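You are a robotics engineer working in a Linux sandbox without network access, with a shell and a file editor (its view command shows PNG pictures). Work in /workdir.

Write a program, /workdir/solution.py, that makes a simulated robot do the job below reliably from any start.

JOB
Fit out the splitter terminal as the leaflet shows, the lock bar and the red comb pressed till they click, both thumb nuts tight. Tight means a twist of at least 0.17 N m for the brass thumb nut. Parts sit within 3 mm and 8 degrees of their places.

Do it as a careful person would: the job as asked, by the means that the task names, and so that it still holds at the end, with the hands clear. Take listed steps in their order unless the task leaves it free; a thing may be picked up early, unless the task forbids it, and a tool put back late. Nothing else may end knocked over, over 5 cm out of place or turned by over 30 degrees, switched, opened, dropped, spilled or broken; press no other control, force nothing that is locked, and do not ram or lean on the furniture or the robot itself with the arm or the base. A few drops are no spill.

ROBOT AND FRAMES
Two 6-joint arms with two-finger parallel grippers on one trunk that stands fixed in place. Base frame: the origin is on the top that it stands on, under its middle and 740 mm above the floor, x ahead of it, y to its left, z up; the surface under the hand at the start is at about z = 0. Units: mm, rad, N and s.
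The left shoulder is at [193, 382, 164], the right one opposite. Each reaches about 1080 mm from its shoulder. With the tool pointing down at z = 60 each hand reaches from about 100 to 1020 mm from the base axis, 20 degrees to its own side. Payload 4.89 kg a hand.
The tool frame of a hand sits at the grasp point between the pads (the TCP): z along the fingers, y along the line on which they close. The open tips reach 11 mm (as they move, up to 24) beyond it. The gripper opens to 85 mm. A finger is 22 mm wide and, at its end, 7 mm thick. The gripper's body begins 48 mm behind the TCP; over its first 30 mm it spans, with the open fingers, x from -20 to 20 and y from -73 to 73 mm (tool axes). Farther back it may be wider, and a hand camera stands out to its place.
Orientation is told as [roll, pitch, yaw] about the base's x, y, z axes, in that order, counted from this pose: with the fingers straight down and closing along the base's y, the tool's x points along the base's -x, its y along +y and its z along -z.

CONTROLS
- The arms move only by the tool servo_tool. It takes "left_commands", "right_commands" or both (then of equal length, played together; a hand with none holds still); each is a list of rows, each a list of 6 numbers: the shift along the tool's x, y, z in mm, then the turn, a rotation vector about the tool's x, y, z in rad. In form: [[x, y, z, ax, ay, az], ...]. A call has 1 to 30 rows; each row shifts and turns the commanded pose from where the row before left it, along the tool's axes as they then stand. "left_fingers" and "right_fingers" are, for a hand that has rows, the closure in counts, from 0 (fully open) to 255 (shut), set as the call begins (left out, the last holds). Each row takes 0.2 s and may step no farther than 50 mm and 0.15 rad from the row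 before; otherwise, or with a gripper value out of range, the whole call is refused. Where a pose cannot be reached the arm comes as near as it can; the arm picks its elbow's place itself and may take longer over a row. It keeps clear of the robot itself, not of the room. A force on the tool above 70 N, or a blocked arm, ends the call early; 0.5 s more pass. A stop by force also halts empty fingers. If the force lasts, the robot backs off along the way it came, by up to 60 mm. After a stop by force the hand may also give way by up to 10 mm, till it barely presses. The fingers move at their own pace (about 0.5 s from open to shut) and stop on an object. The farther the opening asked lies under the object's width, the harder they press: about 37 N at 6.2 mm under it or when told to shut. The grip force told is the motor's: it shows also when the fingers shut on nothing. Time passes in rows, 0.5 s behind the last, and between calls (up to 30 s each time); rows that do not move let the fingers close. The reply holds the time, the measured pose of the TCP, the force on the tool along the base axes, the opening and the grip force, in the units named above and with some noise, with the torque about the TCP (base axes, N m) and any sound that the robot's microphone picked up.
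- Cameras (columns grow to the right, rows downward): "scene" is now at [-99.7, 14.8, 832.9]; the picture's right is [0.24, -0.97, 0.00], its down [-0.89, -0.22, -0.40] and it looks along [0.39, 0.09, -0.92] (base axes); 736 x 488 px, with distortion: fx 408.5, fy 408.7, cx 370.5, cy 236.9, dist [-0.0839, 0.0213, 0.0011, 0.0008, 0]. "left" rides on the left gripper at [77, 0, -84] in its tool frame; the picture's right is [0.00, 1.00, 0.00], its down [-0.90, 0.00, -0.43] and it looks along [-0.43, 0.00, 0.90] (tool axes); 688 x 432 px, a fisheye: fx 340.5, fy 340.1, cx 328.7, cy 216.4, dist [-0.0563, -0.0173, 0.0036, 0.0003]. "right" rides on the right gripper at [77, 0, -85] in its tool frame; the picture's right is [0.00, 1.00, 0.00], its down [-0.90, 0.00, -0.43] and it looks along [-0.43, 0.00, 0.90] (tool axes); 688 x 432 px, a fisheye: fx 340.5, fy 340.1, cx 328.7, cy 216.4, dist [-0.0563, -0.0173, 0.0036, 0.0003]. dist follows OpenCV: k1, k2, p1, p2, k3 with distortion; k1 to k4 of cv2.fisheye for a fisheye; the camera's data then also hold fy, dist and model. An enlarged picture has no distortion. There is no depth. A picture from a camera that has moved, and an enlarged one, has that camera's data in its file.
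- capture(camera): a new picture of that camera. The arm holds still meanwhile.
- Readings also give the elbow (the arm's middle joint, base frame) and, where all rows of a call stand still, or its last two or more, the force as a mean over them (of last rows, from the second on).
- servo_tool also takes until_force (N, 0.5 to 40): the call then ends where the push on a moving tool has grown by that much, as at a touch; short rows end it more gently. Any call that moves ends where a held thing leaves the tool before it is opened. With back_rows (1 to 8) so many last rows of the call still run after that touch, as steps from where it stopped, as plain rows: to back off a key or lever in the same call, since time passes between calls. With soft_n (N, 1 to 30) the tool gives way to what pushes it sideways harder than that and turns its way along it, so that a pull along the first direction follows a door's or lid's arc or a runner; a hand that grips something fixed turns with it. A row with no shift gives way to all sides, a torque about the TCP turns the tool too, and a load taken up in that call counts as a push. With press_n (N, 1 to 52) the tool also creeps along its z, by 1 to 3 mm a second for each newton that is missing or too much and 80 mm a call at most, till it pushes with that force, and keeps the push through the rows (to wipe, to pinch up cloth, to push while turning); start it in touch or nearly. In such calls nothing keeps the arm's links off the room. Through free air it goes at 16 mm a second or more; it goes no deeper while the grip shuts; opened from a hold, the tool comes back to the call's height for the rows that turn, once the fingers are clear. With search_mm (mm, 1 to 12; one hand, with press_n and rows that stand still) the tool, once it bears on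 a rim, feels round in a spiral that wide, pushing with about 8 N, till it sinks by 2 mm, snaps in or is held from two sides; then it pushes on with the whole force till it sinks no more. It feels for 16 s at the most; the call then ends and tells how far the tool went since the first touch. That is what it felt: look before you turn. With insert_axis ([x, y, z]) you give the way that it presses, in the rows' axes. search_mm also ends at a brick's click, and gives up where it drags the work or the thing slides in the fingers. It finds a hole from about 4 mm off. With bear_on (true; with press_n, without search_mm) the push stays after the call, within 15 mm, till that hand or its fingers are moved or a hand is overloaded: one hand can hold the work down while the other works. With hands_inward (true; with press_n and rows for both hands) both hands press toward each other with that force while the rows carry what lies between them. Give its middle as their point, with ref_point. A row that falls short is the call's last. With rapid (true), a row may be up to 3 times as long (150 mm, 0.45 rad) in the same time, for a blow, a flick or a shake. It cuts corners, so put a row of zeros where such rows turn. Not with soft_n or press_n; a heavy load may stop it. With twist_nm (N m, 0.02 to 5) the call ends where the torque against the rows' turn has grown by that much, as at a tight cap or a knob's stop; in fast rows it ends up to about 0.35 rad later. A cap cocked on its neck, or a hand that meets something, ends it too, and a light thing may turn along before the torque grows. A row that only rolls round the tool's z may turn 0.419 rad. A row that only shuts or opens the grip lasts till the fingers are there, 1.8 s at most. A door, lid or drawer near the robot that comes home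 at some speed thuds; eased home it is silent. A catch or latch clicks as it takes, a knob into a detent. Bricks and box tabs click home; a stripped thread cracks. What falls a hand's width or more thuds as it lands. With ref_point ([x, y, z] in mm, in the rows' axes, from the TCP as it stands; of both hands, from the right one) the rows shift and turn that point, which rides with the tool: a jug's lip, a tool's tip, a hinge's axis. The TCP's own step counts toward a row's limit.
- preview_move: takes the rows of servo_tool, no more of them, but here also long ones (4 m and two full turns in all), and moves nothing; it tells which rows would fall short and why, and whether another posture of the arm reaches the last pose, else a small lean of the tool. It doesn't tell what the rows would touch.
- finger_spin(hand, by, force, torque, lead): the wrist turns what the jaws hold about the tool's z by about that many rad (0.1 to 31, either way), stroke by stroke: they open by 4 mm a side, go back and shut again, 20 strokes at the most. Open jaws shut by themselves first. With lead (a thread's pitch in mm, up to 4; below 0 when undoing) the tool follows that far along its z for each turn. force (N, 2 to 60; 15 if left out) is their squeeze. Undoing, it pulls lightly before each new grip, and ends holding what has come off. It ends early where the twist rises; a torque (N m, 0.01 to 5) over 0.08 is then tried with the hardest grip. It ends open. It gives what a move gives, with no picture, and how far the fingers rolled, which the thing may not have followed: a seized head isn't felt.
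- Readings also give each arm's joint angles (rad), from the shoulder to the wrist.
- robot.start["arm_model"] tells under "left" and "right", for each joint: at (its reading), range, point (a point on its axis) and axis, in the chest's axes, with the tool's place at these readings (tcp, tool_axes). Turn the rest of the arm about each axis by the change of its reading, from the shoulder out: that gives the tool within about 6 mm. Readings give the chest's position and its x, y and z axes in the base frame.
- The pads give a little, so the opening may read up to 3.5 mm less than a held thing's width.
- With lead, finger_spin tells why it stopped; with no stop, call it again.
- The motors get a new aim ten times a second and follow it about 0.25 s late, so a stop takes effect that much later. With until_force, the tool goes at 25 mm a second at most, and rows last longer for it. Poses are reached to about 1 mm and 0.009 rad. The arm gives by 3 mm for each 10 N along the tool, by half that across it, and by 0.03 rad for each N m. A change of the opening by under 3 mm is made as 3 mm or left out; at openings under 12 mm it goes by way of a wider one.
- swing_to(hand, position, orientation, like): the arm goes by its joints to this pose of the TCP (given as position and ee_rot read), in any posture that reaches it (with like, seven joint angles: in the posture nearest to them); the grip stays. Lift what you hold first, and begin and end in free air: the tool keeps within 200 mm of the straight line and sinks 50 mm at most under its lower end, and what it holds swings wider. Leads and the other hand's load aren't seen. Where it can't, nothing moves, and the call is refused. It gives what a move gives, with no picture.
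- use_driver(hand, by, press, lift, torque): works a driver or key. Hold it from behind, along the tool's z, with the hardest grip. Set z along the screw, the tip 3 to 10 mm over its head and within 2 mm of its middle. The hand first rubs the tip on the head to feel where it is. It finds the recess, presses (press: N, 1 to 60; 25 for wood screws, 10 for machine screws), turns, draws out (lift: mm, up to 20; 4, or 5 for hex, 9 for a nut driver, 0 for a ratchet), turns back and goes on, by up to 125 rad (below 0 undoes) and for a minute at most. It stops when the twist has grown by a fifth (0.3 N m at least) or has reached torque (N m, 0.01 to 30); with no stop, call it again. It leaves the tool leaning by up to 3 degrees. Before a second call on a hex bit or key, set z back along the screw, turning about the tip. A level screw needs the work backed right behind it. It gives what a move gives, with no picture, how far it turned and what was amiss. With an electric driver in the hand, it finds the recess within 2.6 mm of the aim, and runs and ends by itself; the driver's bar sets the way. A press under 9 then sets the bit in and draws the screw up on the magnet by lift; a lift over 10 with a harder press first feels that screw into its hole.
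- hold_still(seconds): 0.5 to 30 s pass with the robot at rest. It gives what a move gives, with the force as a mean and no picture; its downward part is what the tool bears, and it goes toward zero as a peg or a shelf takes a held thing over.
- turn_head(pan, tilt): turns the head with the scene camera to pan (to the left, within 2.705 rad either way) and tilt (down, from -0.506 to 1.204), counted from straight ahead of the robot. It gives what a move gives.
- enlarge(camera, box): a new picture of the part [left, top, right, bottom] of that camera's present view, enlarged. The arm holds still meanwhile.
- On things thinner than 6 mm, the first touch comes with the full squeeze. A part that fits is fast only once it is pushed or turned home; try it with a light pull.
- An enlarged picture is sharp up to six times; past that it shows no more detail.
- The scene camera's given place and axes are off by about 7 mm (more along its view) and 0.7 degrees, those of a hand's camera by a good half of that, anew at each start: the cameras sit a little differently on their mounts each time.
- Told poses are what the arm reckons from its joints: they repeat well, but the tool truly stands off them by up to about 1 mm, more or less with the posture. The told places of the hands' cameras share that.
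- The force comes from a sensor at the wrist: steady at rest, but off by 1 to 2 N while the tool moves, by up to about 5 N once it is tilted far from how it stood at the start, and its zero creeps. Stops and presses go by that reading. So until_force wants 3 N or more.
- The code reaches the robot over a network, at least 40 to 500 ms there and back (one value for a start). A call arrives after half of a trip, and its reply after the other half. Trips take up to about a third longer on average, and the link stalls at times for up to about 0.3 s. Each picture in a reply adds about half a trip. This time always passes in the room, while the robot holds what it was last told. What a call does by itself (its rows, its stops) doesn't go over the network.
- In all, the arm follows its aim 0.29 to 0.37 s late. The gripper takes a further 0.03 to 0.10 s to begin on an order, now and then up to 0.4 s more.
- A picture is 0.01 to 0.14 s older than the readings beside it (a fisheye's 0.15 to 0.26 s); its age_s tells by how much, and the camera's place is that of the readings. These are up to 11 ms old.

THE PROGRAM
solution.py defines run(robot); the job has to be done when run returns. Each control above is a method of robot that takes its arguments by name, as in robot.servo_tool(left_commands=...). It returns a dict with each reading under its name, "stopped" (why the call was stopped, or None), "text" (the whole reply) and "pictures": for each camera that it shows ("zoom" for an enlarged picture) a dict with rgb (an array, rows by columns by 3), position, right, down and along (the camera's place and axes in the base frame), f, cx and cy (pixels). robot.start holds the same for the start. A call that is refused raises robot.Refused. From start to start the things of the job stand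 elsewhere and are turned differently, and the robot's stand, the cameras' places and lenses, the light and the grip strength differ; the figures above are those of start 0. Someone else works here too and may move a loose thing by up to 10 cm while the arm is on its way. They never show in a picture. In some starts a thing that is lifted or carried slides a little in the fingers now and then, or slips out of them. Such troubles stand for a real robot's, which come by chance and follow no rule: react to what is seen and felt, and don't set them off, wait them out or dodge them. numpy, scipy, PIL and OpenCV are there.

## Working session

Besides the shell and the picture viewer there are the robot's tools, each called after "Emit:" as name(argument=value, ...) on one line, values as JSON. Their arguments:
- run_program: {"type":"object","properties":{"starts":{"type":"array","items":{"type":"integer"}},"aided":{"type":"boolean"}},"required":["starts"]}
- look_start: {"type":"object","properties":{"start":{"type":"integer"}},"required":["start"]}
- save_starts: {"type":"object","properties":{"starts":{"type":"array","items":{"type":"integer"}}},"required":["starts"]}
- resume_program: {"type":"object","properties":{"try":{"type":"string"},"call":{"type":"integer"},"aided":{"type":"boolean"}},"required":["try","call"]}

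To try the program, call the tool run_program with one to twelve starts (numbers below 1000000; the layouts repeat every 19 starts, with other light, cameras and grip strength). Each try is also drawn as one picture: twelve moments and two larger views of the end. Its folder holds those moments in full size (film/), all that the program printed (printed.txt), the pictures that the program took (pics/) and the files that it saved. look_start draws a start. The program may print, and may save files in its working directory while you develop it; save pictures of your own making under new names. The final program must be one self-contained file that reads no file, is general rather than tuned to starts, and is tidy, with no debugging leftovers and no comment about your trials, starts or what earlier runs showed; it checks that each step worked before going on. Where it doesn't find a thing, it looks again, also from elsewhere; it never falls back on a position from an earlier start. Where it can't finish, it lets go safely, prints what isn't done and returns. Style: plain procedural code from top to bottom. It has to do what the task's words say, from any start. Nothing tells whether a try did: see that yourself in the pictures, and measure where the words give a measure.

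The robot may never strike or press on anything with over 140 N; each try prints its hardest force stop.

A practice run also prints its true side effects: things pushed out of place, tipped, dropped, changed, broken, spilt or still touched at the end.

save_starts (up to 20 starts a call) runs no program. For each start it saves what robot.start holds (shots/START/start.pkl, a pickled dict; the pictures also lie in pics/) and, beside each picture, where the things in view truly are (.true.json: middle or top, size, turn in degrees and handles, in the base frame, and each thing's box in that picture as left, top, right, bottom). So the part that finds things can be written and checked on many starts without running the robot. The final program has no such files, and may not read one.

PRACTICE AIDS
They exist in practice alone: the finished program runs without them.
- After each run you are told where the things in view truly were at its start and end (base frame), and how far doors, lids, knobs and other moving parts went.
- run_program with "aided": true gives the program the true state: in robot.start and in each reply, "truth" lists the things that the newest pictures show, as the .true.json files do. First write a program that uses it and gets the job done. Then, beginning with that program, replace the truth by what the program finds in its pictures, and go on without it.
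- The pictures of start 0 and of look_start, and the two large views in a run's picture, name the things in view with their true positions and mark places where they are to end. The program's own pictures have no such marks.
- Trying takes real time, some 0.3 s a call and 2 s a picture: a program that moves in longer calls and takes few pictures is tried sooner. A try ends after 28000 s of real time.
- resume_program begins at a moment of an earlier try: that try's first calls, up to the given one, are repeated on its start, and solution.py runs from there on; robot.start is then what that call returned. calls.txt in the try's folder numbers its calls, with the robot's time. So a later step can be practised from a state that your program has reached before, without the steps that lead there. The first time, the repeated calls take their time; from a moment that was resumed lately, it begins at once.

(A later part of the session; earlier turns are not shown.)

```bash
cd /workdir && cat src/d_find.py src/e_arm.py
```

```text
# ---------------------------------------------------------------- finding things

def top_view(view, area, z, grain):
    """The picture laid on a level plane: its points, their log colour and which of them show."""
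    x, y = np.meshgrid(np.arange(*area[:2], grain), np.arange(*area[2:], grain))
    points = np.stack([x, y, 0 * x + z], -1)
    uv = shown(view, np.eye(4), points)
    return points, np.log(sample(smoothed(view, 0.8), uv) ** 2 + 4), framed(view, uv)


def spots(paint, points, half, turns, least):
    """Places (x, y, yaw) where a rectangle of paint stands out from its surroundings, best first."""
    grain = points[0, 1, 0] - points[0, 0, 0]
    band = max(1.5 * grain, 0.3 * min(half))
    n = int((np.hypot(*half) + band) / grain) + 1
    x, y = np.mgrid[-n:n + 1, -n:n + 1][::-1] * grain
    scores = []
    for a in turns:
        out = np.maximum(np.abs(x * np.cos(a) + y * np.sin(a)) - half[0],
                         np.abs(y * np.cos(a) - x * np.sin(a)) - half[1])
        inside, around = out <= 0, (out > 0) & (out < band)
        scores.append(cv2.filter2D(paint.astype(np.float32), -1, inside / inside.sum() - around / around.sum()))
    best, turn = np.max(scores, 0), np.argmax(scores, 0)
    width = 2 * int(min(half) / grain) + 3
    peaks = np.argwhere((best >= cv2.dilate(best, np.ones((width, width)))) & (best > least))
    peaks = sorted(map(tuple, peaks), key=lambda at: -best[at])
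    return [(*points[at][:2], turns[turn[at]]) for at in peaks]


def find_housing(view):
    """The housing's pose from a picture of the whole bench, and how well it agrees."""
    points, colour, seen = top_view(view, (0, 700, -550, 550), 10, 6.0)
    blueness = colour[..., 2] - colour[..., 0]
    grey = np.clip((blueness - np.percentile(blueness[seen], 30)) / 0.2, 0, 1) * seen
    best = (None, 0)
    for x, y, yaw in spots(grey, points, (90, 140), np.radians(np.arange(-90, 90, 5)), 0.15)[:4]:
        for turn in (0, np.pi):
            T = search(HOUSING, view, [flat(x, y, 0, yaw + turn + a) @ flat(25) for a in (-0.05, 0, 0.05)], 18, 3)
            T = fit(HOUSING, view, T, (5, 5, 4, 0.005, 0.005, 0.03))
            best = max(best, (T, agreement(HOUSING, view, T)), key=lambda found: found[1])
    return best


def find_leaflet(view):
    """The middle of the foot of the leaflet that stands behind the housing, or None."""
    starts = [now.housing @ flat(165, -5, 0, yaw) @ LEAFLET_LEAN for yaw in np.radians(np.arange(-7, 7.1, 1))]
    T = fit(LEAFLET, view, search(LEAFLET, view, starts, 57.5, 2.5), (3, 3, 3, 0.01, 0.01, 0.01), (5, 4, 3))
    return T @ inv(LEAFLET_LEAN) if agreement(LEAFLET, view, T, 2) > 0.4 else None


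def paint_of(name, colour):
    """How much each point looks like that part, from its log colour counted from the bench's."""
    r, g, b = np.moveaxis(colour, -1, 0)
    blue = np.minimum((b - r - 0.25) / 0.2, (b - g - 0.1) / 0.12)
    grey, yellow = (b - r) / 0.2, (np.minimum(r, g) - b - 0.1) / 0.3
    black = np.minimum((-g - 0.3) / 0.5, np.minimum(grey + 0.7, 2.7 - grey))
    paint = {"green adapter": (g - np.maximum(r, b)) / 0.08, "blue adapter": blue, "drum": blue, "cover": blue,
             "lock bar": (r - b - 0.1) / 0.2, "comb": (r - g - 0.1) / 0.3,
             "grommet": black, "splitter": np.maximum(grey, yellow),
             "spacer": np.minimum(grey, 3.2 - grey), "thumb nut": np.maximum(yellow, np.minimum(grey, g / 0.1)),
             "cassette": np.minimum(b / 0.25, 3 - grey)}
    return np.clip(paint[name], 0, 1)


def along_bar(view, T, reach):
    """The lock bar's long edges leave its place along them open: find that by its ends."""
    return search(BAR_ENDS, view, [T @ flat(x) for x in range(-reach, reach + 1, 8)], (4, 0), 0.5)


def model_for(name, view, T):
    return KINDS[name].near if zoom(view, T) > 2.2 else KINDS[name]


def confirmed(name, view, T, within=1.2):
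    """How well the picture agrees with the part at that pose, from 0 to 1."""
    share = agreement(model_for(name, view, T), view, T, within)
    return min(share, 0.35 + agreement(BAR_ENDS, view, T, 1.3 * within)) if name == "lock bar" else share


def settle(name, view, T, radius, swing):
    """Fit a part that lies level within radius mm and swing rad of T."""
    kind = KINDS[name]
    step = 2 / kind.size[0] * kind.turns + 1e-4
    count = int(swing / step) * kind.turns
    T = search(kind, view, [T @ flat(yaw=k * step) for k in range(-count, count + 1)], radius, 1.25)
    reach = max(2.5, 1.1 * zoom(view, T))
    sigma, reaches = (2, 2, 0.2, 0.002, 0.002, step), (reach, reach, max(0.6 * reach, 2), 2)
    if name == "lock bar":
        T = along_bar(view, fit(kind, view, T, sigma, reaches), 72)
    T, model = fit(kind, view, T, sigma, reaches), model_for(name, view, T)
    return T if model is kind else fit(model, view, search(model, view, [T], (5, 1), 0.5), sigma, reaches)


def covers(name, T, points, margin):
    """Which points lie over the part's footprint, grown by the margin."""
    local, size = carry(inv(T), points)[..., :2], KINDS[name].size
    if KINDS[name].turns:
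        return (np.abs(local) < size[:2] + margin).all(-1)
    return np.linalg.norm(local, axis=-1) < size[0] + margin


def blocked(view, points):
    """Which points of the bench lie behind the robot, the housing or the furniture."""
    eye = view["eye"][:3, 3]
    rays = unit(points - eye)
    hidden = screened(view, points) | (np.abs(carry(inv(now.housing), points)[:, 1]) > 590)
    for *centre, radius in view["balls"]:
        hidden |= (rays @ (centre - eye)) > np.sqrt(max(((centre - eye) ** 2).sum() - (radius + 3) ** 2, 0))
    for into, half in now.furniture:
        hull = np.c_[np.vstack([np.eye(3), -np.eye(3)]), -np.tile(half, 2)]
        hidden |= behind(hull, carry(into, eye), carry(into, points), 0)
    return hidden


def colour_patches(name, half, points, paint):
    """Places (x, y, yaw, how far off that may be) where the part's colour shows."""
    patch = cv2.connectedComponents((paint > 0.5).astype(np.uint8))[1]
    paint = paint * ((np.bincount(patch.ravel())[patch] < 3 * np.prod(half + 5)) | (patch == 0))
    turns = np.linspace(0, np.pi, int(half[0] / 2) if KINDS[name].turns else 1, endpoint=False)
    return [(*place, 5 + min(half[0] / 4, 10)) for place in spots(paint, points, half, turns, 0.3)[:8]]


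def edge_patches(half, points, colour, seen):
    """The same for any patch of sharp edges that is large enough and belongs to nothing known."""
    edges = cv2.morphologyEx(colour, cv2.MORPH_GRADIENT, np.ones((3, 3))).max(-1) > 0.25
    edges &= cv2.erode(seen.astype(np.uint8), np.ones((5, 5))) > 0
    edges[edges] = block_gap(np.pad(points[edges], ((0, 0), (0, 1)))[:, None], now.shell + now.furniture) > 8
    for part in now.parts:
        edges &= ~covers(part.name, part.pose, points, 8)
    count, patch = cv2.connectedComponents(cv2.dilate(edges.astype(np.uint8), np.ones((3, 3))))
    places = []
    for k in range(1, count):
        (x, y), sides, angle = cv2.minAreaRect(points[patch == k][:, :2].astype(np.float32))
        if max(sides) > 1.3 * half[0] and min(sides) > 1.2 * half[1]:
            yaw = np.radians(angle + 90 * (sides[1] > sides[0]))
            places.append((x, y, yaw, np.clip(max(sides) / 2 - half[0] + 6, 10, 26)))
    return places[:14]


def scan(view, area, names, by_colour=True):
    """The parts of these kinds that the picture shows within the area, as (quality, name, pose).
    Glare can take a part's colour away: without by_colour, its edges alone count."""
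    view = dict(view, screens=view["screens"] + [(SHELL, now.housing)])
    points, colour, seen = top_view(view, area, 9, 2.0)
    seen[seen] = ~blocked(view, points[seen])
    if seen.sum() < 100:
        return []
    usual = np.median(colour[seen], 0)
    levels = np.clip((colour - usual) * seen[..., None] * 128 + 128.5, 0, 255).astype(np.uint8)
    bench = usual + cv2.medianBlur(levels, 91) / 128 - 1
    eye, found = view["eye"][:3, 3], []
    for name in sorted(set(names), key=lambda name: (-KINDS[name].size[0], name)):
        kind = KINDS[name]
        half = np.array({"cover": (12, 6), "drum": (18, 18)}.get(name, kind.size[:2]))
        for x, y, yaw, radius in (colour_patches(name, half, points, paint_of(name, colour - bench) * seen)
                                  if by_colour else edge_patches(half, points, colour, seen)):
            ground = sample(bench, [[((x - area[0]) / 2, (y - area[2]) / 2)]])
            x, y = eye[:2] + ((x, y) - eye[:2]) * (eye[2] - 0.8 * kind.size[2]) / (eye[2] - 9)
            if any(quality > 0.6 and covers(*part, (x, y, 0), 5) for quality, *part in found):
                continue
            T = settle(name, view, flat(x, y, 0, yaw), radius, np.pi / 2 if half[0] < 21 else 14 / half[0])
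            if block_gap(np.r_[T[:2, 3], 4, 0][None, None], now.shell)[0] < 4:
                continue
            grid = np.linspace(-0.8, 0.8, 7)
            uv = shown(view, T, [[(a * half[0], b * half[1], kind.size[2]) for a in grid] for b in grid])
            likeness = paint_of(name, np.log(sample(smoothed(view, 0.8), uv) ** 2 + 4) - ground) * framed(view, uv)
            least = 0 if by_colour or kind is ADAPTER else 0.8
            doubt = 0.7 ** sum(ghost.name == name and apart(ghost.pose, T) < 8 for ghost in now.ghosts)
            found.append((confirmed(name, view, T) * np.clip(likeness.mean() / 0.45, least, 1) * doubt, name, T))
    return found

# ---------------------------------------------------------------- the arms and the room they need

SIDES = {"left": 1, "right": -1}
UP = np.array([0.0, 0.0, 1.0])
STILL = [[0] * 6]


def other(hand):
    return "left" if hand == "right" else "right"


def tool(hand):
    turn = Rotation.from_euler("xyz", now.reply[hand + "_ee_rot"]).as_rotvec()
    return pose(now.reply[hand + "_position"], turn) @ DOWN


def opening(hand):
    return now.reply[hand + "_gripper_width"]


def tip_depth(width):
    """How far the finger tips reach beyond the TCP at this opening."""
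    return np.sqrt(57.1 ** 2 - (width / 2 - 4.9) ** 2) - 32


def links(hand, tcp, axis):
    """The arm's joints, elbow up, for rows of TCP positions and tool axes."""
    side = SIDES[hand]
    shoulder = np.array([60.0, 420 * side, 164]) + 0 * tcp
    wrist = tcp - 242 * axis
    x, y, _ = (wrist - shoulder).T
    heading = np.arctan2(y, x) + side * np.arcsin(134 / np.maximum(np.hypot(x, y), 134))
    ahead = np.stack([np.cos(heading), np.sin(heading), 0 * x], 1)
    inward = side * np.cross(ahead, UP)
    across = side * np.cross(axis, inward)
    fifth = unit(across)
    span = wrist + 100 * fifth - shoulder
    u, v = (span * ahead).sum(1), span[:, 2]
    bend = np.arccos(np.clip((u * u + v * v - 425 ** 2 - 392.2 ** 2) / (2 * 425 * 392.2), -1, 1))
    lift = np.arctan2(u, v) - np.arctan2(392.2 * np.sin(bend), 425 + 392.2 * np.cos(bend))
    elbow = shoulder + 425 * (np.sin(lift)[:, None] * ahead + np.cos(lift)[:, None] * UP)
    free = ((np.hypot(x, y) > 165) & (np.abs(heading) < 2.5) & (bend > 0.3) & (bend < 2.745)
            & (lift > -1.3) & (np.linalg.norm(across, axis=1) > 0.5))
    return SimpleNamespace(shoulder=shoulder, elbow=elbow, wrist=wrist, fifth=fifth, inward=inward, free=free)


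def stance_of(hand, poses):
    """Tool poses as rows of position, lean (two numbers) and the last joint's angle."""
    x, axis, tcp = poses[:, :3, 0], poses[:, :3, 2], poses[:, :3, 3]
    fifth = links(hand, tcp, axis).fifth
    spin = np.arctan2((np.cross(fifth, x) * axis).sum(1), (fifth * x).sum(1))
    return np.c_[tcp, -axis[:, :2], spin]


def poses_of(hand, stances):
    tcp, lean, spin = stances[:, :3], stances[:, 3:5], stances[:, 5:]
    axis = -np.c_[lean, np.sqrt(1 - (lean ** 2).sum(1))]
    fifth = links(hand, tcp, axis).fifth
    x = np.cos(spin) * fifth + np.sin(spin) * np.cross(axis, fifth)
    poses = np.tile(np.eye(4), (len(tcp), 1, 1))
    poses[:, :3] = np.stack([x, np.cross(axis, x), axis, tcp], 2)
    return poses


def hand_balls(width):
    """Balls (x, y, z, radius) that fill the gripper and its camera, in the tool frame."""
    tip, y = tip_depth(width), width / 2
    finger = [(x, y + 3.5, tip - 3.5, 3.5) for x in (-8, -2.7, 2.7, 8)]
    finger += [(x, y + 6.7, tip - z, 6.7) for x in (-5, 5) for z in (12, 22, 33)]
    finger += [(0, y + 14, tip - 55, 20), (0, 40 + width / 7, width / 3 - 73, 22), (0, 46, -85, 24)]
    body = [(0, 0, -80, 38), (0, 0, -110, 42), (0, 0, -145, 42), (-40, 0, -88, 19), (-40, 0, -115, 19),
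            (55, 0, -112, 20), (81, -10, -99, 25), (81, 10, -99, 25)]
    return np.vstack([finger, np.array(finger) * (1, -1, 1, 1), body])


def arm_balls(hand, poses, carried):
    """Balls that fill the arm, as its root, its middle and its end with what that carries."""
    axis, tcp = poses[:, :3, 2], poses[:, :3, 3]
    a = links(hand, tcp, axis)
    side, first = a.inward, a.wrist + 100 * a.fifth
    root = [(a.shoulder - 120 * UP, 72), (a.shoulder - 60 * UP, 62), (a.shoulder + 10 * UP, 62)]
    root += [(a.shoulder + d * side, 62) for d in (60, 110, 160)]
    root += [(a.shoulder + 138 * side + t * (a.elbow - a.shoulder), 55) for t in np.linspace(0.12, 0.88, 7)]
    middle = [(a.elbow + d * side, 60) for d in (160, 80, 7)]
    middle += [(a.elbow + 7 * side + t * (first - 134 * side - a.elbow), 44) for t in np.linspace(0.12, 1, 8)]
    middle += [(first - d * side, 43) for d in (145, 60, 0)]
    end = [(a.wrist + 50 * a.fifth, 42), (a.wrist - 15 * axis, 44), (a.wrist + 45 * axis, 42)]
    end += [(poses[:, :3, :3] @ ball[:3] + tcp, ball[3]) for ball in carried]
    return [np.stack([np.c_[p, np.full(len(p), r)] for p, r in group], 1) for group in (root, middle, end)], a.free


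def mast_balls():
    pan = now.reply["head pan, tilt"][0]
    c, s = np.cos(pan), np.sin(pan)
    balls = [(0, 0, 10, 56), (0, 0, 55, 42)] + [(d * c, d * s, 92, 26) for d in (-25, 0, 27, 54)]
    balls += [(-100 * t * c, -100 * t * s, 100 + 730 * t, 28 + 50 * t) for t in np.linspace(0.04, 1, 18)]
    return np.array([balls])


def ball_gap(A, B):
    between = np.linalg.norm(A[:, :, None, :3] - B[:, None, :, :3], axis=-1)
    return (between - A[:, :, None, 3] - B[:, None, :, 3]).min((1, 2))


def block(T, x0, x1, y0, y1, z0, z1):
    """A box-shaped obstacle: the transform into its own frame and its half sizes."""
    low, high = np.array([x0, y0, z0]), np.array([x1, y1, z1])
    return inv(T @ pose((low + high) / 2)), (high - low) / 2


def block_gap(balls, blocks):
    gap = np.full(len(balls), 99.0)
    for into, half in blocks:
        out = np.abs(carry(into, balls[..., :3])) - half
        distance = np.linalg.norm(np.maximum(out, 0), axis=-1) + np.minimum(out.max(-1), 0)
        gap = np.minimum(gap, (distance - balls[..., 3]).min(1))
    return gap


def room_left(hand, poses, carried, beside=None):
    """For each tool pose, the millimetres to spare toward the robot itself and the furniture."""
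    poses = np.reshape(poses, (-1, 4, 4))
    (root, middle, end), free = arm_balls(hand, poses, carried)
    there = tool(other(hand)) if beside is None else beside
    partner = np.hstack(arm_balls(other(hand), there[None], hand_balls(85))[0])
    moving = np.hstack([root[:, 3:], middle, end])
    spare = np.min([ball_gap(end, root) - 27, ball_gap(moving, partner) - 27,
                    ball_gap(moving, mast_balls()) - 4, block_gap(moving, now.furniture) - 6], 0)
    return np.where(free & (np.abs(stance_of(hand, poses)[:, 5]) < 2.97), spare, -99)


# ---------------------------------------------------------------- moving

def call(control, **arguments):
    now.reply = {**now.reply, "heard": "", **getattr(now.robot, control)(**arguments)}
    now.heard |= "snap" in str(now.reply["heard"]) or "click" in str(now.reply["heard"])
    return now.reply


def rows_through(poses):
    return [six_of(inv(A) @ B).tolist() for A, B in zip(poses, poses[1:])]


def servo(hand, rows, width=None, **options):
    """Play rows; width (mm) is the opening to ask for. Returns why the robot stopped, or None."""
    if width is not None:
        options[hand + "_fingers"] = int(np.clip(round((85.2 - width) * 3), 0, 255))
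    for first in range(0, len(rows), 30):
        if call("servo_tool", **{hand + "_commands": rows[first:first + 30]}, **options)["stopped"]:
            break
    return now.reply["stopped"]


def on_grid(hand, goal, pivot=(0, 0, 0)):
    """The arm moves in whole millimetres and half degrees: the nearest such pose, for the pivot point."""
    here, notch = tool(hand), np.radians(0.5)
    turn = Rotation.from_matrix(goal[:3, :3] @ here[:3, :3].T).as_rotvec()
    T = pose(turn=np.round(turn / notch) * notch) @ here
    T[:3, 3] += carry(goal, pivot) - carry(T, pivot)
    T[:3, 3] = here[:3, 3] + np.round(T[:3, 3] - here[:3, 3])
    return T


def straight(hand, goal, step=25, rest=0, **options):
    """Go straight to the goal in rows of at most step mm, then stand for rest rows."""
    start = tool(hand)
    way = six_of(inv(start) @ goal)
    n = int(max(np.linalg.norm(way[:3]) / step, np.linalg.norm(way[3:]) / 0.12)) + 1
    rows = rows_through([start @ twist(way * k / n) for k in range(n + 1)])
    return servo(hand, rows + STILL * rest, **options)


def path_through(hand, stances):
    """Tool poses along a chain of stances, near enough to each other to be the ends of rows."""
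    path = [stances[:1]]
    for a, b in zip(stances, stances[1:]):
        poses = poses_of(hand, np.linspace(a, b, 25))
        steps = np.array([six_of(inv(A) @ B) for A, B in zip(poses, poses[1:])])
        size = np.maximum(np.linalg.norm(steps[:, :3], axis=1) / 40, np.linalg.norm(steps[:, 3:], axis=1) / 0.125)
        gone = np.r_[0, np.cumsum(size + 1e-6)]
        share = np.interp(np.linspace(0, gone[-1], int(gone[-1]) + 2)[1:], gone, np.linspace(0, 1, 25))
        path.append(a + share[:, None] * (b - a))
    return poses_of(hand, np.vstack(path))


def route(hand, goal, carried, beside=None):
    """Free poses from where the hand is to the goal, above all that lies on the bench, or None."""
    def spare(poses):
        low = block_gap(arm_balls(hand, poses, carried)[0][2], now.low_ground)
        return np.minimum(room_left(hand, poses, carried, beside), low)

    ends = np.array([tool(hand), goal])
    first, last = stance_of(hand, ends)
    least = min(0, spare(ends).min()) - 1
    dice = np.random.default_rng(0)
    for attempt in range(250):
        shares = [(), (0.5,), (0, 1), (0.3, 0.7)][attempt and attempt % 3 + 1]
        vias = np.array([first + share * (last - first) for share in shares]).reshape(-1, 6)
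        size = min(25 + 3 * attempt, 180)
        vias[:, :3] += dice.normal((0, 0, 0.6), 0.5, (len(vias), 3)) * size
        vias[:, 3:] *= dice.uniform(0.3, 1.1, (len(vias), 3)) ** (attempt > 10)
        stances = np.vstack([first, vias, last])
        if spare(poses_of(hand, stances)).min() > least:
            path = path_through(hand, stances)
            if spare(path).min() > least:
                return path
    return None


def part_balls(name):
    """Balls that fill the lowest layer of a part."""
    x, y, _ = KINDS[name].size - 4
    return np.array([(a, b, 4, 4) for a in np.linspace(-x, x, int(x / 7) + 2) for b in np.linspace(-y, y, int(y / 10) + 2)])


def carried_by(hand, width=None):
    """Balls that fill the hand, at its present opening or the one asked for, and its load."""
    balls = hand_balls(opening(hand) if width is None else width)
    if now.held and now.held.hand == hand:
        load = part_balls(now.held.name)
        balls = np.vstack([balls, np.c_[carry(now.held.pose, load[:, :3]), load[:, 3]]])
    return balls


def travel(hand, goal, width=None):
    """Go to the goal by a free way. Returns whether the hand got there."""
    for _ in range(3):
        path = route(hand, goal, carried_by(hand, width))
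        if path is None or servo(hand, rows_through(path), width):
            return False
        miss = six_of(inv(goal) @ tool(hand))
        if np.linalg.norm(miss[:3]) < 8 and np.linalg.norm(miss[3:]) < 0.04:
            return True
    return False


def rest_pose(hand):
    """High up, with the shoulder turned away from the work."""
    return flat(190, 170 * SIDES[hand], 620, -0.8 * SIDES[hand]) @ DOWN


def rest(hand):
    return np.linalg.norm(tool(hand)[:3, 3] - rest_pose(hand)[:3, 3]) < 15 or travel(hand, rest_pose(hand))
```

```bash
cd /workdir && cat src/f_look.py src/g_grasp.py
```

```text
# ---------------------------------------------------------------- looking

def finger_screen(width):
    tip, y = tip_depth(width), width / 2
    return shape(both([
        box(-12, 12, y + 2, y + 8.5, tip - 40, tip + 1),
        rect(-13, 13, y + 3, y + 15, tip - 5) + rect(-20, 20, y + 1, y + 34, tip - 50) + rect(-20, 20, 0, 73, -70),
        box(-38, 21, 0, 40, -80, -48)]))


def snap(camera, place=None, corners=None):
    """A new picture: the whole one, or enlarged to the corners (points in the frame of place)."""
    if place is None:
        view = now.wide[camera] = as_view(call("capture", camera=camera)["pictures"][camera], camera)
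    else:
        wide = as_view(now.wide[camera], camera)
        uv = shown(wide, place, corners)
        size = np.array(wide["rgb"].shape[1::-1])
        low = np.clip(uv.min(0), 0, size - 40)
        high = np.clip(uv.max(0), low + 40, size)
        reply = call("enlarge", camera=camera, box=[int(v) for v in (*low, *high)])
        view = as_view(reply["pictures"]["zoom"], camera)
    view["balls"] = np.vstack([mast_balls()[0, :12]] + [
        np.hstack(arm_balls(hand, tool(hand)[None], hand_balls(opening(hand)))[0][:1 if hand == camera else 3])[0]
        for hand in SIDES])
    if camera in SIDES:
        view["screens"] = [(finger_screen(opening(camera)), tool(camera))]
    return view


def set_furniture(leaflet=None):
    """What the arms keep away from. The bench's fixtures stand at fixed places round the housing."""
    H = now.housing
    now.furniture = [block(H, 400, 1200, -900, 900, 0, 320),        # the bench opposite
                     block(H, -500, 400, 636, 1200, 0, 280),        # the neighbour's bench
                     block(H, -15, 1200, -1400, -695, -50, 830),    # the reel rack
                     block(H, 250, 345, 433, 528, 0, 84),           # the roll of labels
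                     block(H, 238, 400, -565, -350, 0, 115)]        # the box of connectors
    if leaflet is None:
        now.furniture.append(block(H @ flat(125) @ LEAFLET_LEAN, 0, 315, -280, 280, -120, 0))
    else:
        now.furniture += [block(leaflet @ LEAFLET_LEAN, 0, 315, -211, 211, -10, 0),
                          block(leaflet, 5, 195, -211, 211, 0, 8), block(leaflet, 100, 195, -211, 211, 0, 170)]
    now.shell = [block(H, -115, 65, -139.5, 139.5, 0, 11), block(H, -112, 71, -58, 58, 0, 31),
                 block(H, -112, 65, -139.5, 139.5, 0, 31), block(H, -28, 28, -70, 70, 0, 55),
                 block(H, 24, 50, -163, 163, 0, 9), block(H, -86, -60, -163, 163, 0, 9)]
    now.low_ground = [block(H, -900, 900, -900, 900, -50, 26), block(H, -118, 68, -142, 142, 0, 37),
                      block(H, -8, 8, -66, 66, 0, 58)]


def sight_housing(view, reach):
    """The housing as this picture has it, looked for within reach mm of where it is thought to be."""
    toward = unit(view["eye"][:3, 3] - now.housing[:3, 3])
    T = search(HOUSING, view, [pose(d * toward) @ now.housing for d in range(-18, 19, 6)], reach, 3)
    T = search(HOUSING, view, [pose(d * toward) @ T @ flat(yaw=a) for d in (-3, 0, 3) for a in (-0.02, 0, 0.02)], 3, 1)
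    T = fit(HOUSING, view, T, (6, 6, 8, 0.015, 0.015, 0.02), (10, 7, 7, 5, 3.5, 2.5, 2))
    return T if agreement(HOUSING, view, T) > 0.5 else None


def calibrate(hand):
    """Find how the hand's camera sits on its mount, from the housing seen from several sides."""
    sights = []
    for yaw, pitch in ((-0.9, 0), (0, 0.35), (0.9, 0), (0, -0.05), (-0.5, 0.2), (0.5, 0.2)):
        goal = now.housing @ flat(-30, 0, 0, yaw - 0.5 * SIDES[hand]) @ pose((0, 0, 150), (0, pitch, 0)) @ DOWN
        if len(sights) < 4 and room_left(hand, goal, hand_balls(85))[0] > 0 and travel(hand, goal, 85):
            straight(hand, goal, rest=2)
            view = snap(hand, now.housing, box(-115, 65, -140, 140, 0, 30))
            seen = sight_housing(view, 36)
            if seen is not None:
                sights.append((view["told"], inv(view["eye"]) @ seen))
    if len(sights) < 3:
        return False

    def misfit(x):
        H = now.housing @ twist(x[6:])
        errors = [six_of(inv(H) @ told @ twist(x[:6]) @ seen) / np.repeat((0.3, 0.002), 3) for told, seen in sights]
        return np.r_[np.ravel(errors), x[:6] / (5, 5, 8, 0.01, 0.01, 0.01), six_of(H)[2:5] / (0.4, 0.001, 0.001)]

    solved = least_squares(misfit, np.zeros(12), x_scale=np.tile(np.repeat((1, 0.003), 3), 2), loss="soft_l1")
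    now.mount[hand] = twist(solved.x[:6])
    now.housing = now.housing @ twist(solved.x[6:])
    log("calibrated", hand, len(sights), solved.x[:6] * np.repeat((1, 1000), 3), six_of(now.housing) * np.repeat((1, 1000), 3), np.abs(solved.fun).max())  # DEV
    return True


def set_up():
    """Find the housing and the leaflet, and how the three cameras sit on their mounts."""
    now.housing, quality = find_housing(now.wide["scene"])
    set_furniture()
    for hand in SIDES:
        straight(hand, raised(tool(hand), 370 - tool(hand)[2, 3]), 40)
    for hand in SIDES:
        rest(other(hand))
        calibrate(hand)
    rest("right")
    call("turn_head", pan=0, tilt=1.2)
    snap("scene")
    view = snap("scene", now.housing, box(-120, 260, -290, 290, 0, 30))
    seen = sight_housing(view, 30)
    now.mount["scene"] = inv(view["told"]) @ now.housing @ inv(seen) @ view["told"]
    set_furniture(find_leaflet(dict(view, eye=view["told"] @ now.mount["scene"])))


def note_parts(found, least):
    """Bring the list of loose parts up to date with what was found. Returns the parts seen."""
    seen = []
    for quality, name, T in sorted(found, key=lambda part: -part[0] - KINDS[part[1]].size[0] / 500):
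        if quality < 0.28 or any(covers(p.name, p.pose, T[:3, 3], 8) or covers(name, T, p.pose[:3, 3], 8) for p in seen):
            continue
        known = [p for p in now.parts if p.name == name and covers(name, p.pose, T[:3, 3], 2)]
        if known:
            known[0].pose, known[0].quality = T, quality
            seen.append(known[0])
        elif quality > least and sum(p.name == name for p in seen) < now.wanted.count(name):
            seen.append(SimpleNamespace(name=name, pose=T, quality=quality))
            now.parts.append(seen[-1])
    return seen


def area_round(T, dx, dy):
    return T[0, 3] - dx, T[0, 3] + dx, T[1, 3] - dy, T[1, 3] + dy


def missing():
    """The kinds of which fewer parts are known than are still wanted."""
    return {name for name in now.wanted if sum(p.name == name for p in now.parts) < now.wanted.count(name)}


def survey():
    """List the loose parts from enlarged pictures of the whole bench, with both arms out of the way."""
    for hand in SIDES:
        rest(hand)
    centres = [now.housing @ flat(x, y) for x in (-170, 160) for y in (-340, 0, 340)]
    tiles = [(snap("scene", centre, slab(190, 250, 0, 20)), area_round(centre, 200, 260)) for centre in centres]
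    now.parts = []
    found = [part for view, area in tiles for part in scan(view, area, now.wanted)]
    note_parts(found, 0.45)
    if missing():
        log("by edges", missing())  # DEV
        note_parts(found + [part for view, area in tiles for part in scan(view, area, missing(), False)], 0.38)
    for k, (view, area) in enumerate(tiles):  # DEV
        keep(view, "d%03d_tile%d" % (DBG.calls, k))  # DEV


def look_down_at(spot, height):
    """Bring a hand's camera over that spot of the bench. Returns the hand, or None."""
    for hand in sorted(SIDES, key=lambda hand: -SIDES[hand] * spot[1, 3]):
        goals = np.array([spot @ flat(0, 0, height, k * np.pi / 4) @ flat(-15) @ DOWN for k in range(8)])
        room = room_left(hand, goals, hand_balls(85), rest_pose(other(hand)))
        if room.max() > 0 and rest(other(hand)) and travel(hand, goals[room.argmax()], 85):
            servo(hand, STILL * 2)
            return hand
    return None


def hunt(name):
    """Go over the bench with the hands' cameras till a part of that kind is found."""
    for spot in sorted((now.housing @ flat(x, y) for x in (-380, -190, 0, 150) for y in range(-480, 481, 160)),
                       key=lambda T: apart(T, now.last_seen)):
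        if any(p.name == name for p in now.parts):
            return
        hand = look_down_at(spot, 150)
        if hand:
            view, area = snap(hand, spot, slab(130, 130, 0, 20)), area_round(spot, 170, 170)
            found = scan(view, area, now.wanted)
            note_parts(found, 0.55)
            seen = note_parts(found + scan(view, area, [name], False), 0.5)
            show("hunt", view, [(KINDS[p.name], p.pose) for p in seen])  # DEV

# ---------------------------------------------------------------- choosing a grip

HOVER = 64


def raised(T, height):
    return pose((0, 0, height)) @ T


def obstacles(part):
    """The housing and all loose parts but this one, as blocks."""
    others = [(p.pose, KINDS[p.name].size) for p in now.parts if p is not part]
    return now.shell + [block(T, -x, x, -y, y, 0, z) for T, (x, y, z) in others]


def grips(name):
    """The ways to hold a part. With a plain one it can go straight into its seat."""
    kind, ways = KINDS[name], []
    for quarter, shift, pitch, extra in itertools.product(
            np.arange(0, 4, 1 if kind.turns else 0.25), kind.shifts,
            (0, 0.15, -0.15, 0.3, -0.3, 0.45, -0.45, 0.6, -0.6), (14, 8)):
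        across = int(quarter) % 2 * kind.turns
        if across < len(kind.widths):
            width = kind.widths[across]
            tip = (-shift - 6 * np.sign(pitch) * (abs(pitch) > 0.2), 0, kind.tip + 11 * np.sin(abs(pitch)))
            plain = not (across or pitch or shift != kind.shifts[0])
            ways.append(SimpleNamespace(
                tool=flat(yaw=quarter * np.pi / 2) @ pose(tip, (0, pitch, 0)) @ DOWN @ flat(z=-tip_depth(width)),
                width=width, open=width + extra, plain=plain,
                cost=20 * (not plain) + 20 * abs(pitch) + 4 * across + abs(shift - kind.shifts[0]) / 15 - extra / 3))
    return ways


def touches(name):
    """The ways to set the shut fingers on top of a part, to slide it."""
    ways = []
    for yaw, roll, pitch in itertools.product(np.arange(16) * np.pi / 8, (0, 0.2, -0.2, 0.4, -0.4), (0, 0.25, -0.25, 0.5, -0.5)):
        T = flat(yaw=yaw) @ pose(turn=(roll, pitch, 0)) @ DOWN
        corner = np.r_[-np.sign(T[2, :2].round(3)) * (11, 7), tip_depth(0)]
        ways.append(SimpleNamespace(tool=flat(z=KINDS[name].size[2]) @ T @ pose(-corner), width=0, open=0,
                                    plain=False, cost=70 + 10 * np.hypot(2 * roll, pitch)))
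    return ways


def clearance(poses, balls, blocks):
    centres = balls[:, :3] @ poses[:, :3, :3].transpose(0, 2, 1) + poses[:, None, :3, 3]
    return block_gap(np.dstack([centres, np.tile(balls[:, 3], (len(poses), 1))]), blocks)


def room_around(hand, poses, balls):
    """The arm's room at these poses, straight over them and drawn back from them."""
    return np.min([room_left(hand, at, balls, rest_pose(other(hand)))
                   for at in (poses, raised(poses, HOVER), poses @ flat(z=-HOVER))], 0)


def with_room(part, ways, place):
    """Those ways that have room with the part at that place, each with its hand, best first."""
    chosen, blocks = [], obstacles(part)
    for hand, wide in itertools.product(SIDES, sorted({way.open for way in ways})):
        some = [way for way in ways if way.open == wide]
        poses, balls = np.array([place @ way.tool for way in some]), hand_balls(wide)
        reach = np.hypot(*(place[:2, 3] - (60, 420 * SIDES[hand])))
        for way, room, gap in zip(some, room_around(hand, poses, balls), clearance(poses, balls, blocks)):
            if room > 0 and gap > 1:
                failed = sum(near_pose(T, place @ way.tool, 30, 0.35) for side, T in now.failed if side == hand)
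                cost = way.cost + 12 / gap + 30 / (room + 3) + reach / 200 + 30 * failed
                chosen.append(SimpleNamespace(**{**vars(way), "hand": hand, "cost": cost}))
    return sorted(chosen, key=lambda grip: grip.cost)


def choose_grips(part):
    """The grips that have room, best first. Where there is no good one, the part may be slid instead."""
    chosen = with_room(part, grips(part.name), part.pose)
    if not chosen or chosen[0].cost > 70:
        chosen += with_room(part, touches(part.name), part.pose)
    return sorted(chosen, key=lambda grip: grip.cost)


def free_places(part, places, hand):
    """Those of the places (part poses) where the part would lie clear and could be gripped plainly."""
    blocks = obstacles(part) + now.furniture
    places = places[clearance(places, part_balls(part.name), blocks) > 9]
    good = np.zeros(len(places), bool)
    for way in [way for way in grips(part.name) if way.plain][::2 if KINDS[part.name].turns else 8]:
        poses, balls = places @ way.tool, hand_balls(way.open)
        good |= (clearance(poses, balls, blocks) > 6) & (room_around(hand, poses, balls) > 6)
    return places[good]


def staging_place(part, grip):
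    """The nearest place on the bench where the part can be put down and taken again plainly."""
    spread = [now.housing @ flat(x, y) for x in range(-250, 131, 12) for y in range(-450, 451, 25)]
    spread.sort(key=lambda T: apart(T, part.pose) + 0.5 * apart(T, now.housing))
    yaws = [yaw_of(part.pose)] + [yaw_of(now.housing) + k * np.pi / 2 for k in range(4)] * KINDS[part.name].turns
    for first in range(0, len(spread), 60):
        places = np.array([flat(*T[:2, 3], 0, yaw) for T in spread[first:first + 60] for yaw in yaws])
        for place in free_places(part, places, grip.hand):
            poses, balls = (place @ grip.tool)[None], hand_balls(grip.open)
            if min(clearance(poses, balls, obstacles(part)), room_around(grip.hand, poses, balls)) > 4:
                return place
    return None


def sliding_place(part, touch):
    """The nearest place to which the part can be slid in a straight line, and where it can be gripped."""
    blocks, body, ways = obstacles(part) + now.furniture, part_balls(part.name), grips(part.name)
    least = min(3, clearance(part.pose[None], body, blocks)[0] - 0.5)
    for distance, turn in itertools.product(range(20, 150, 15), np.arange(16) * np.pi / 8):
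        line = np.array([part.pose @ flat(d * np.cos(turn), d * np.sin(turn)) for d in np.linspace(0, distance, 9)])
        poses = line @ touch.tool
        if (clearance(line, body, blocks).min() > least and clearance(poses, hand_balls(0), blocks).min() > 1
                and room_around(touch.hand, poses, hand_balls(0)).min() > 0
                and with_room(part, ways, line[-3]) and with_room(part, ways, line[-1])):
            return line[-1]
    return None
```

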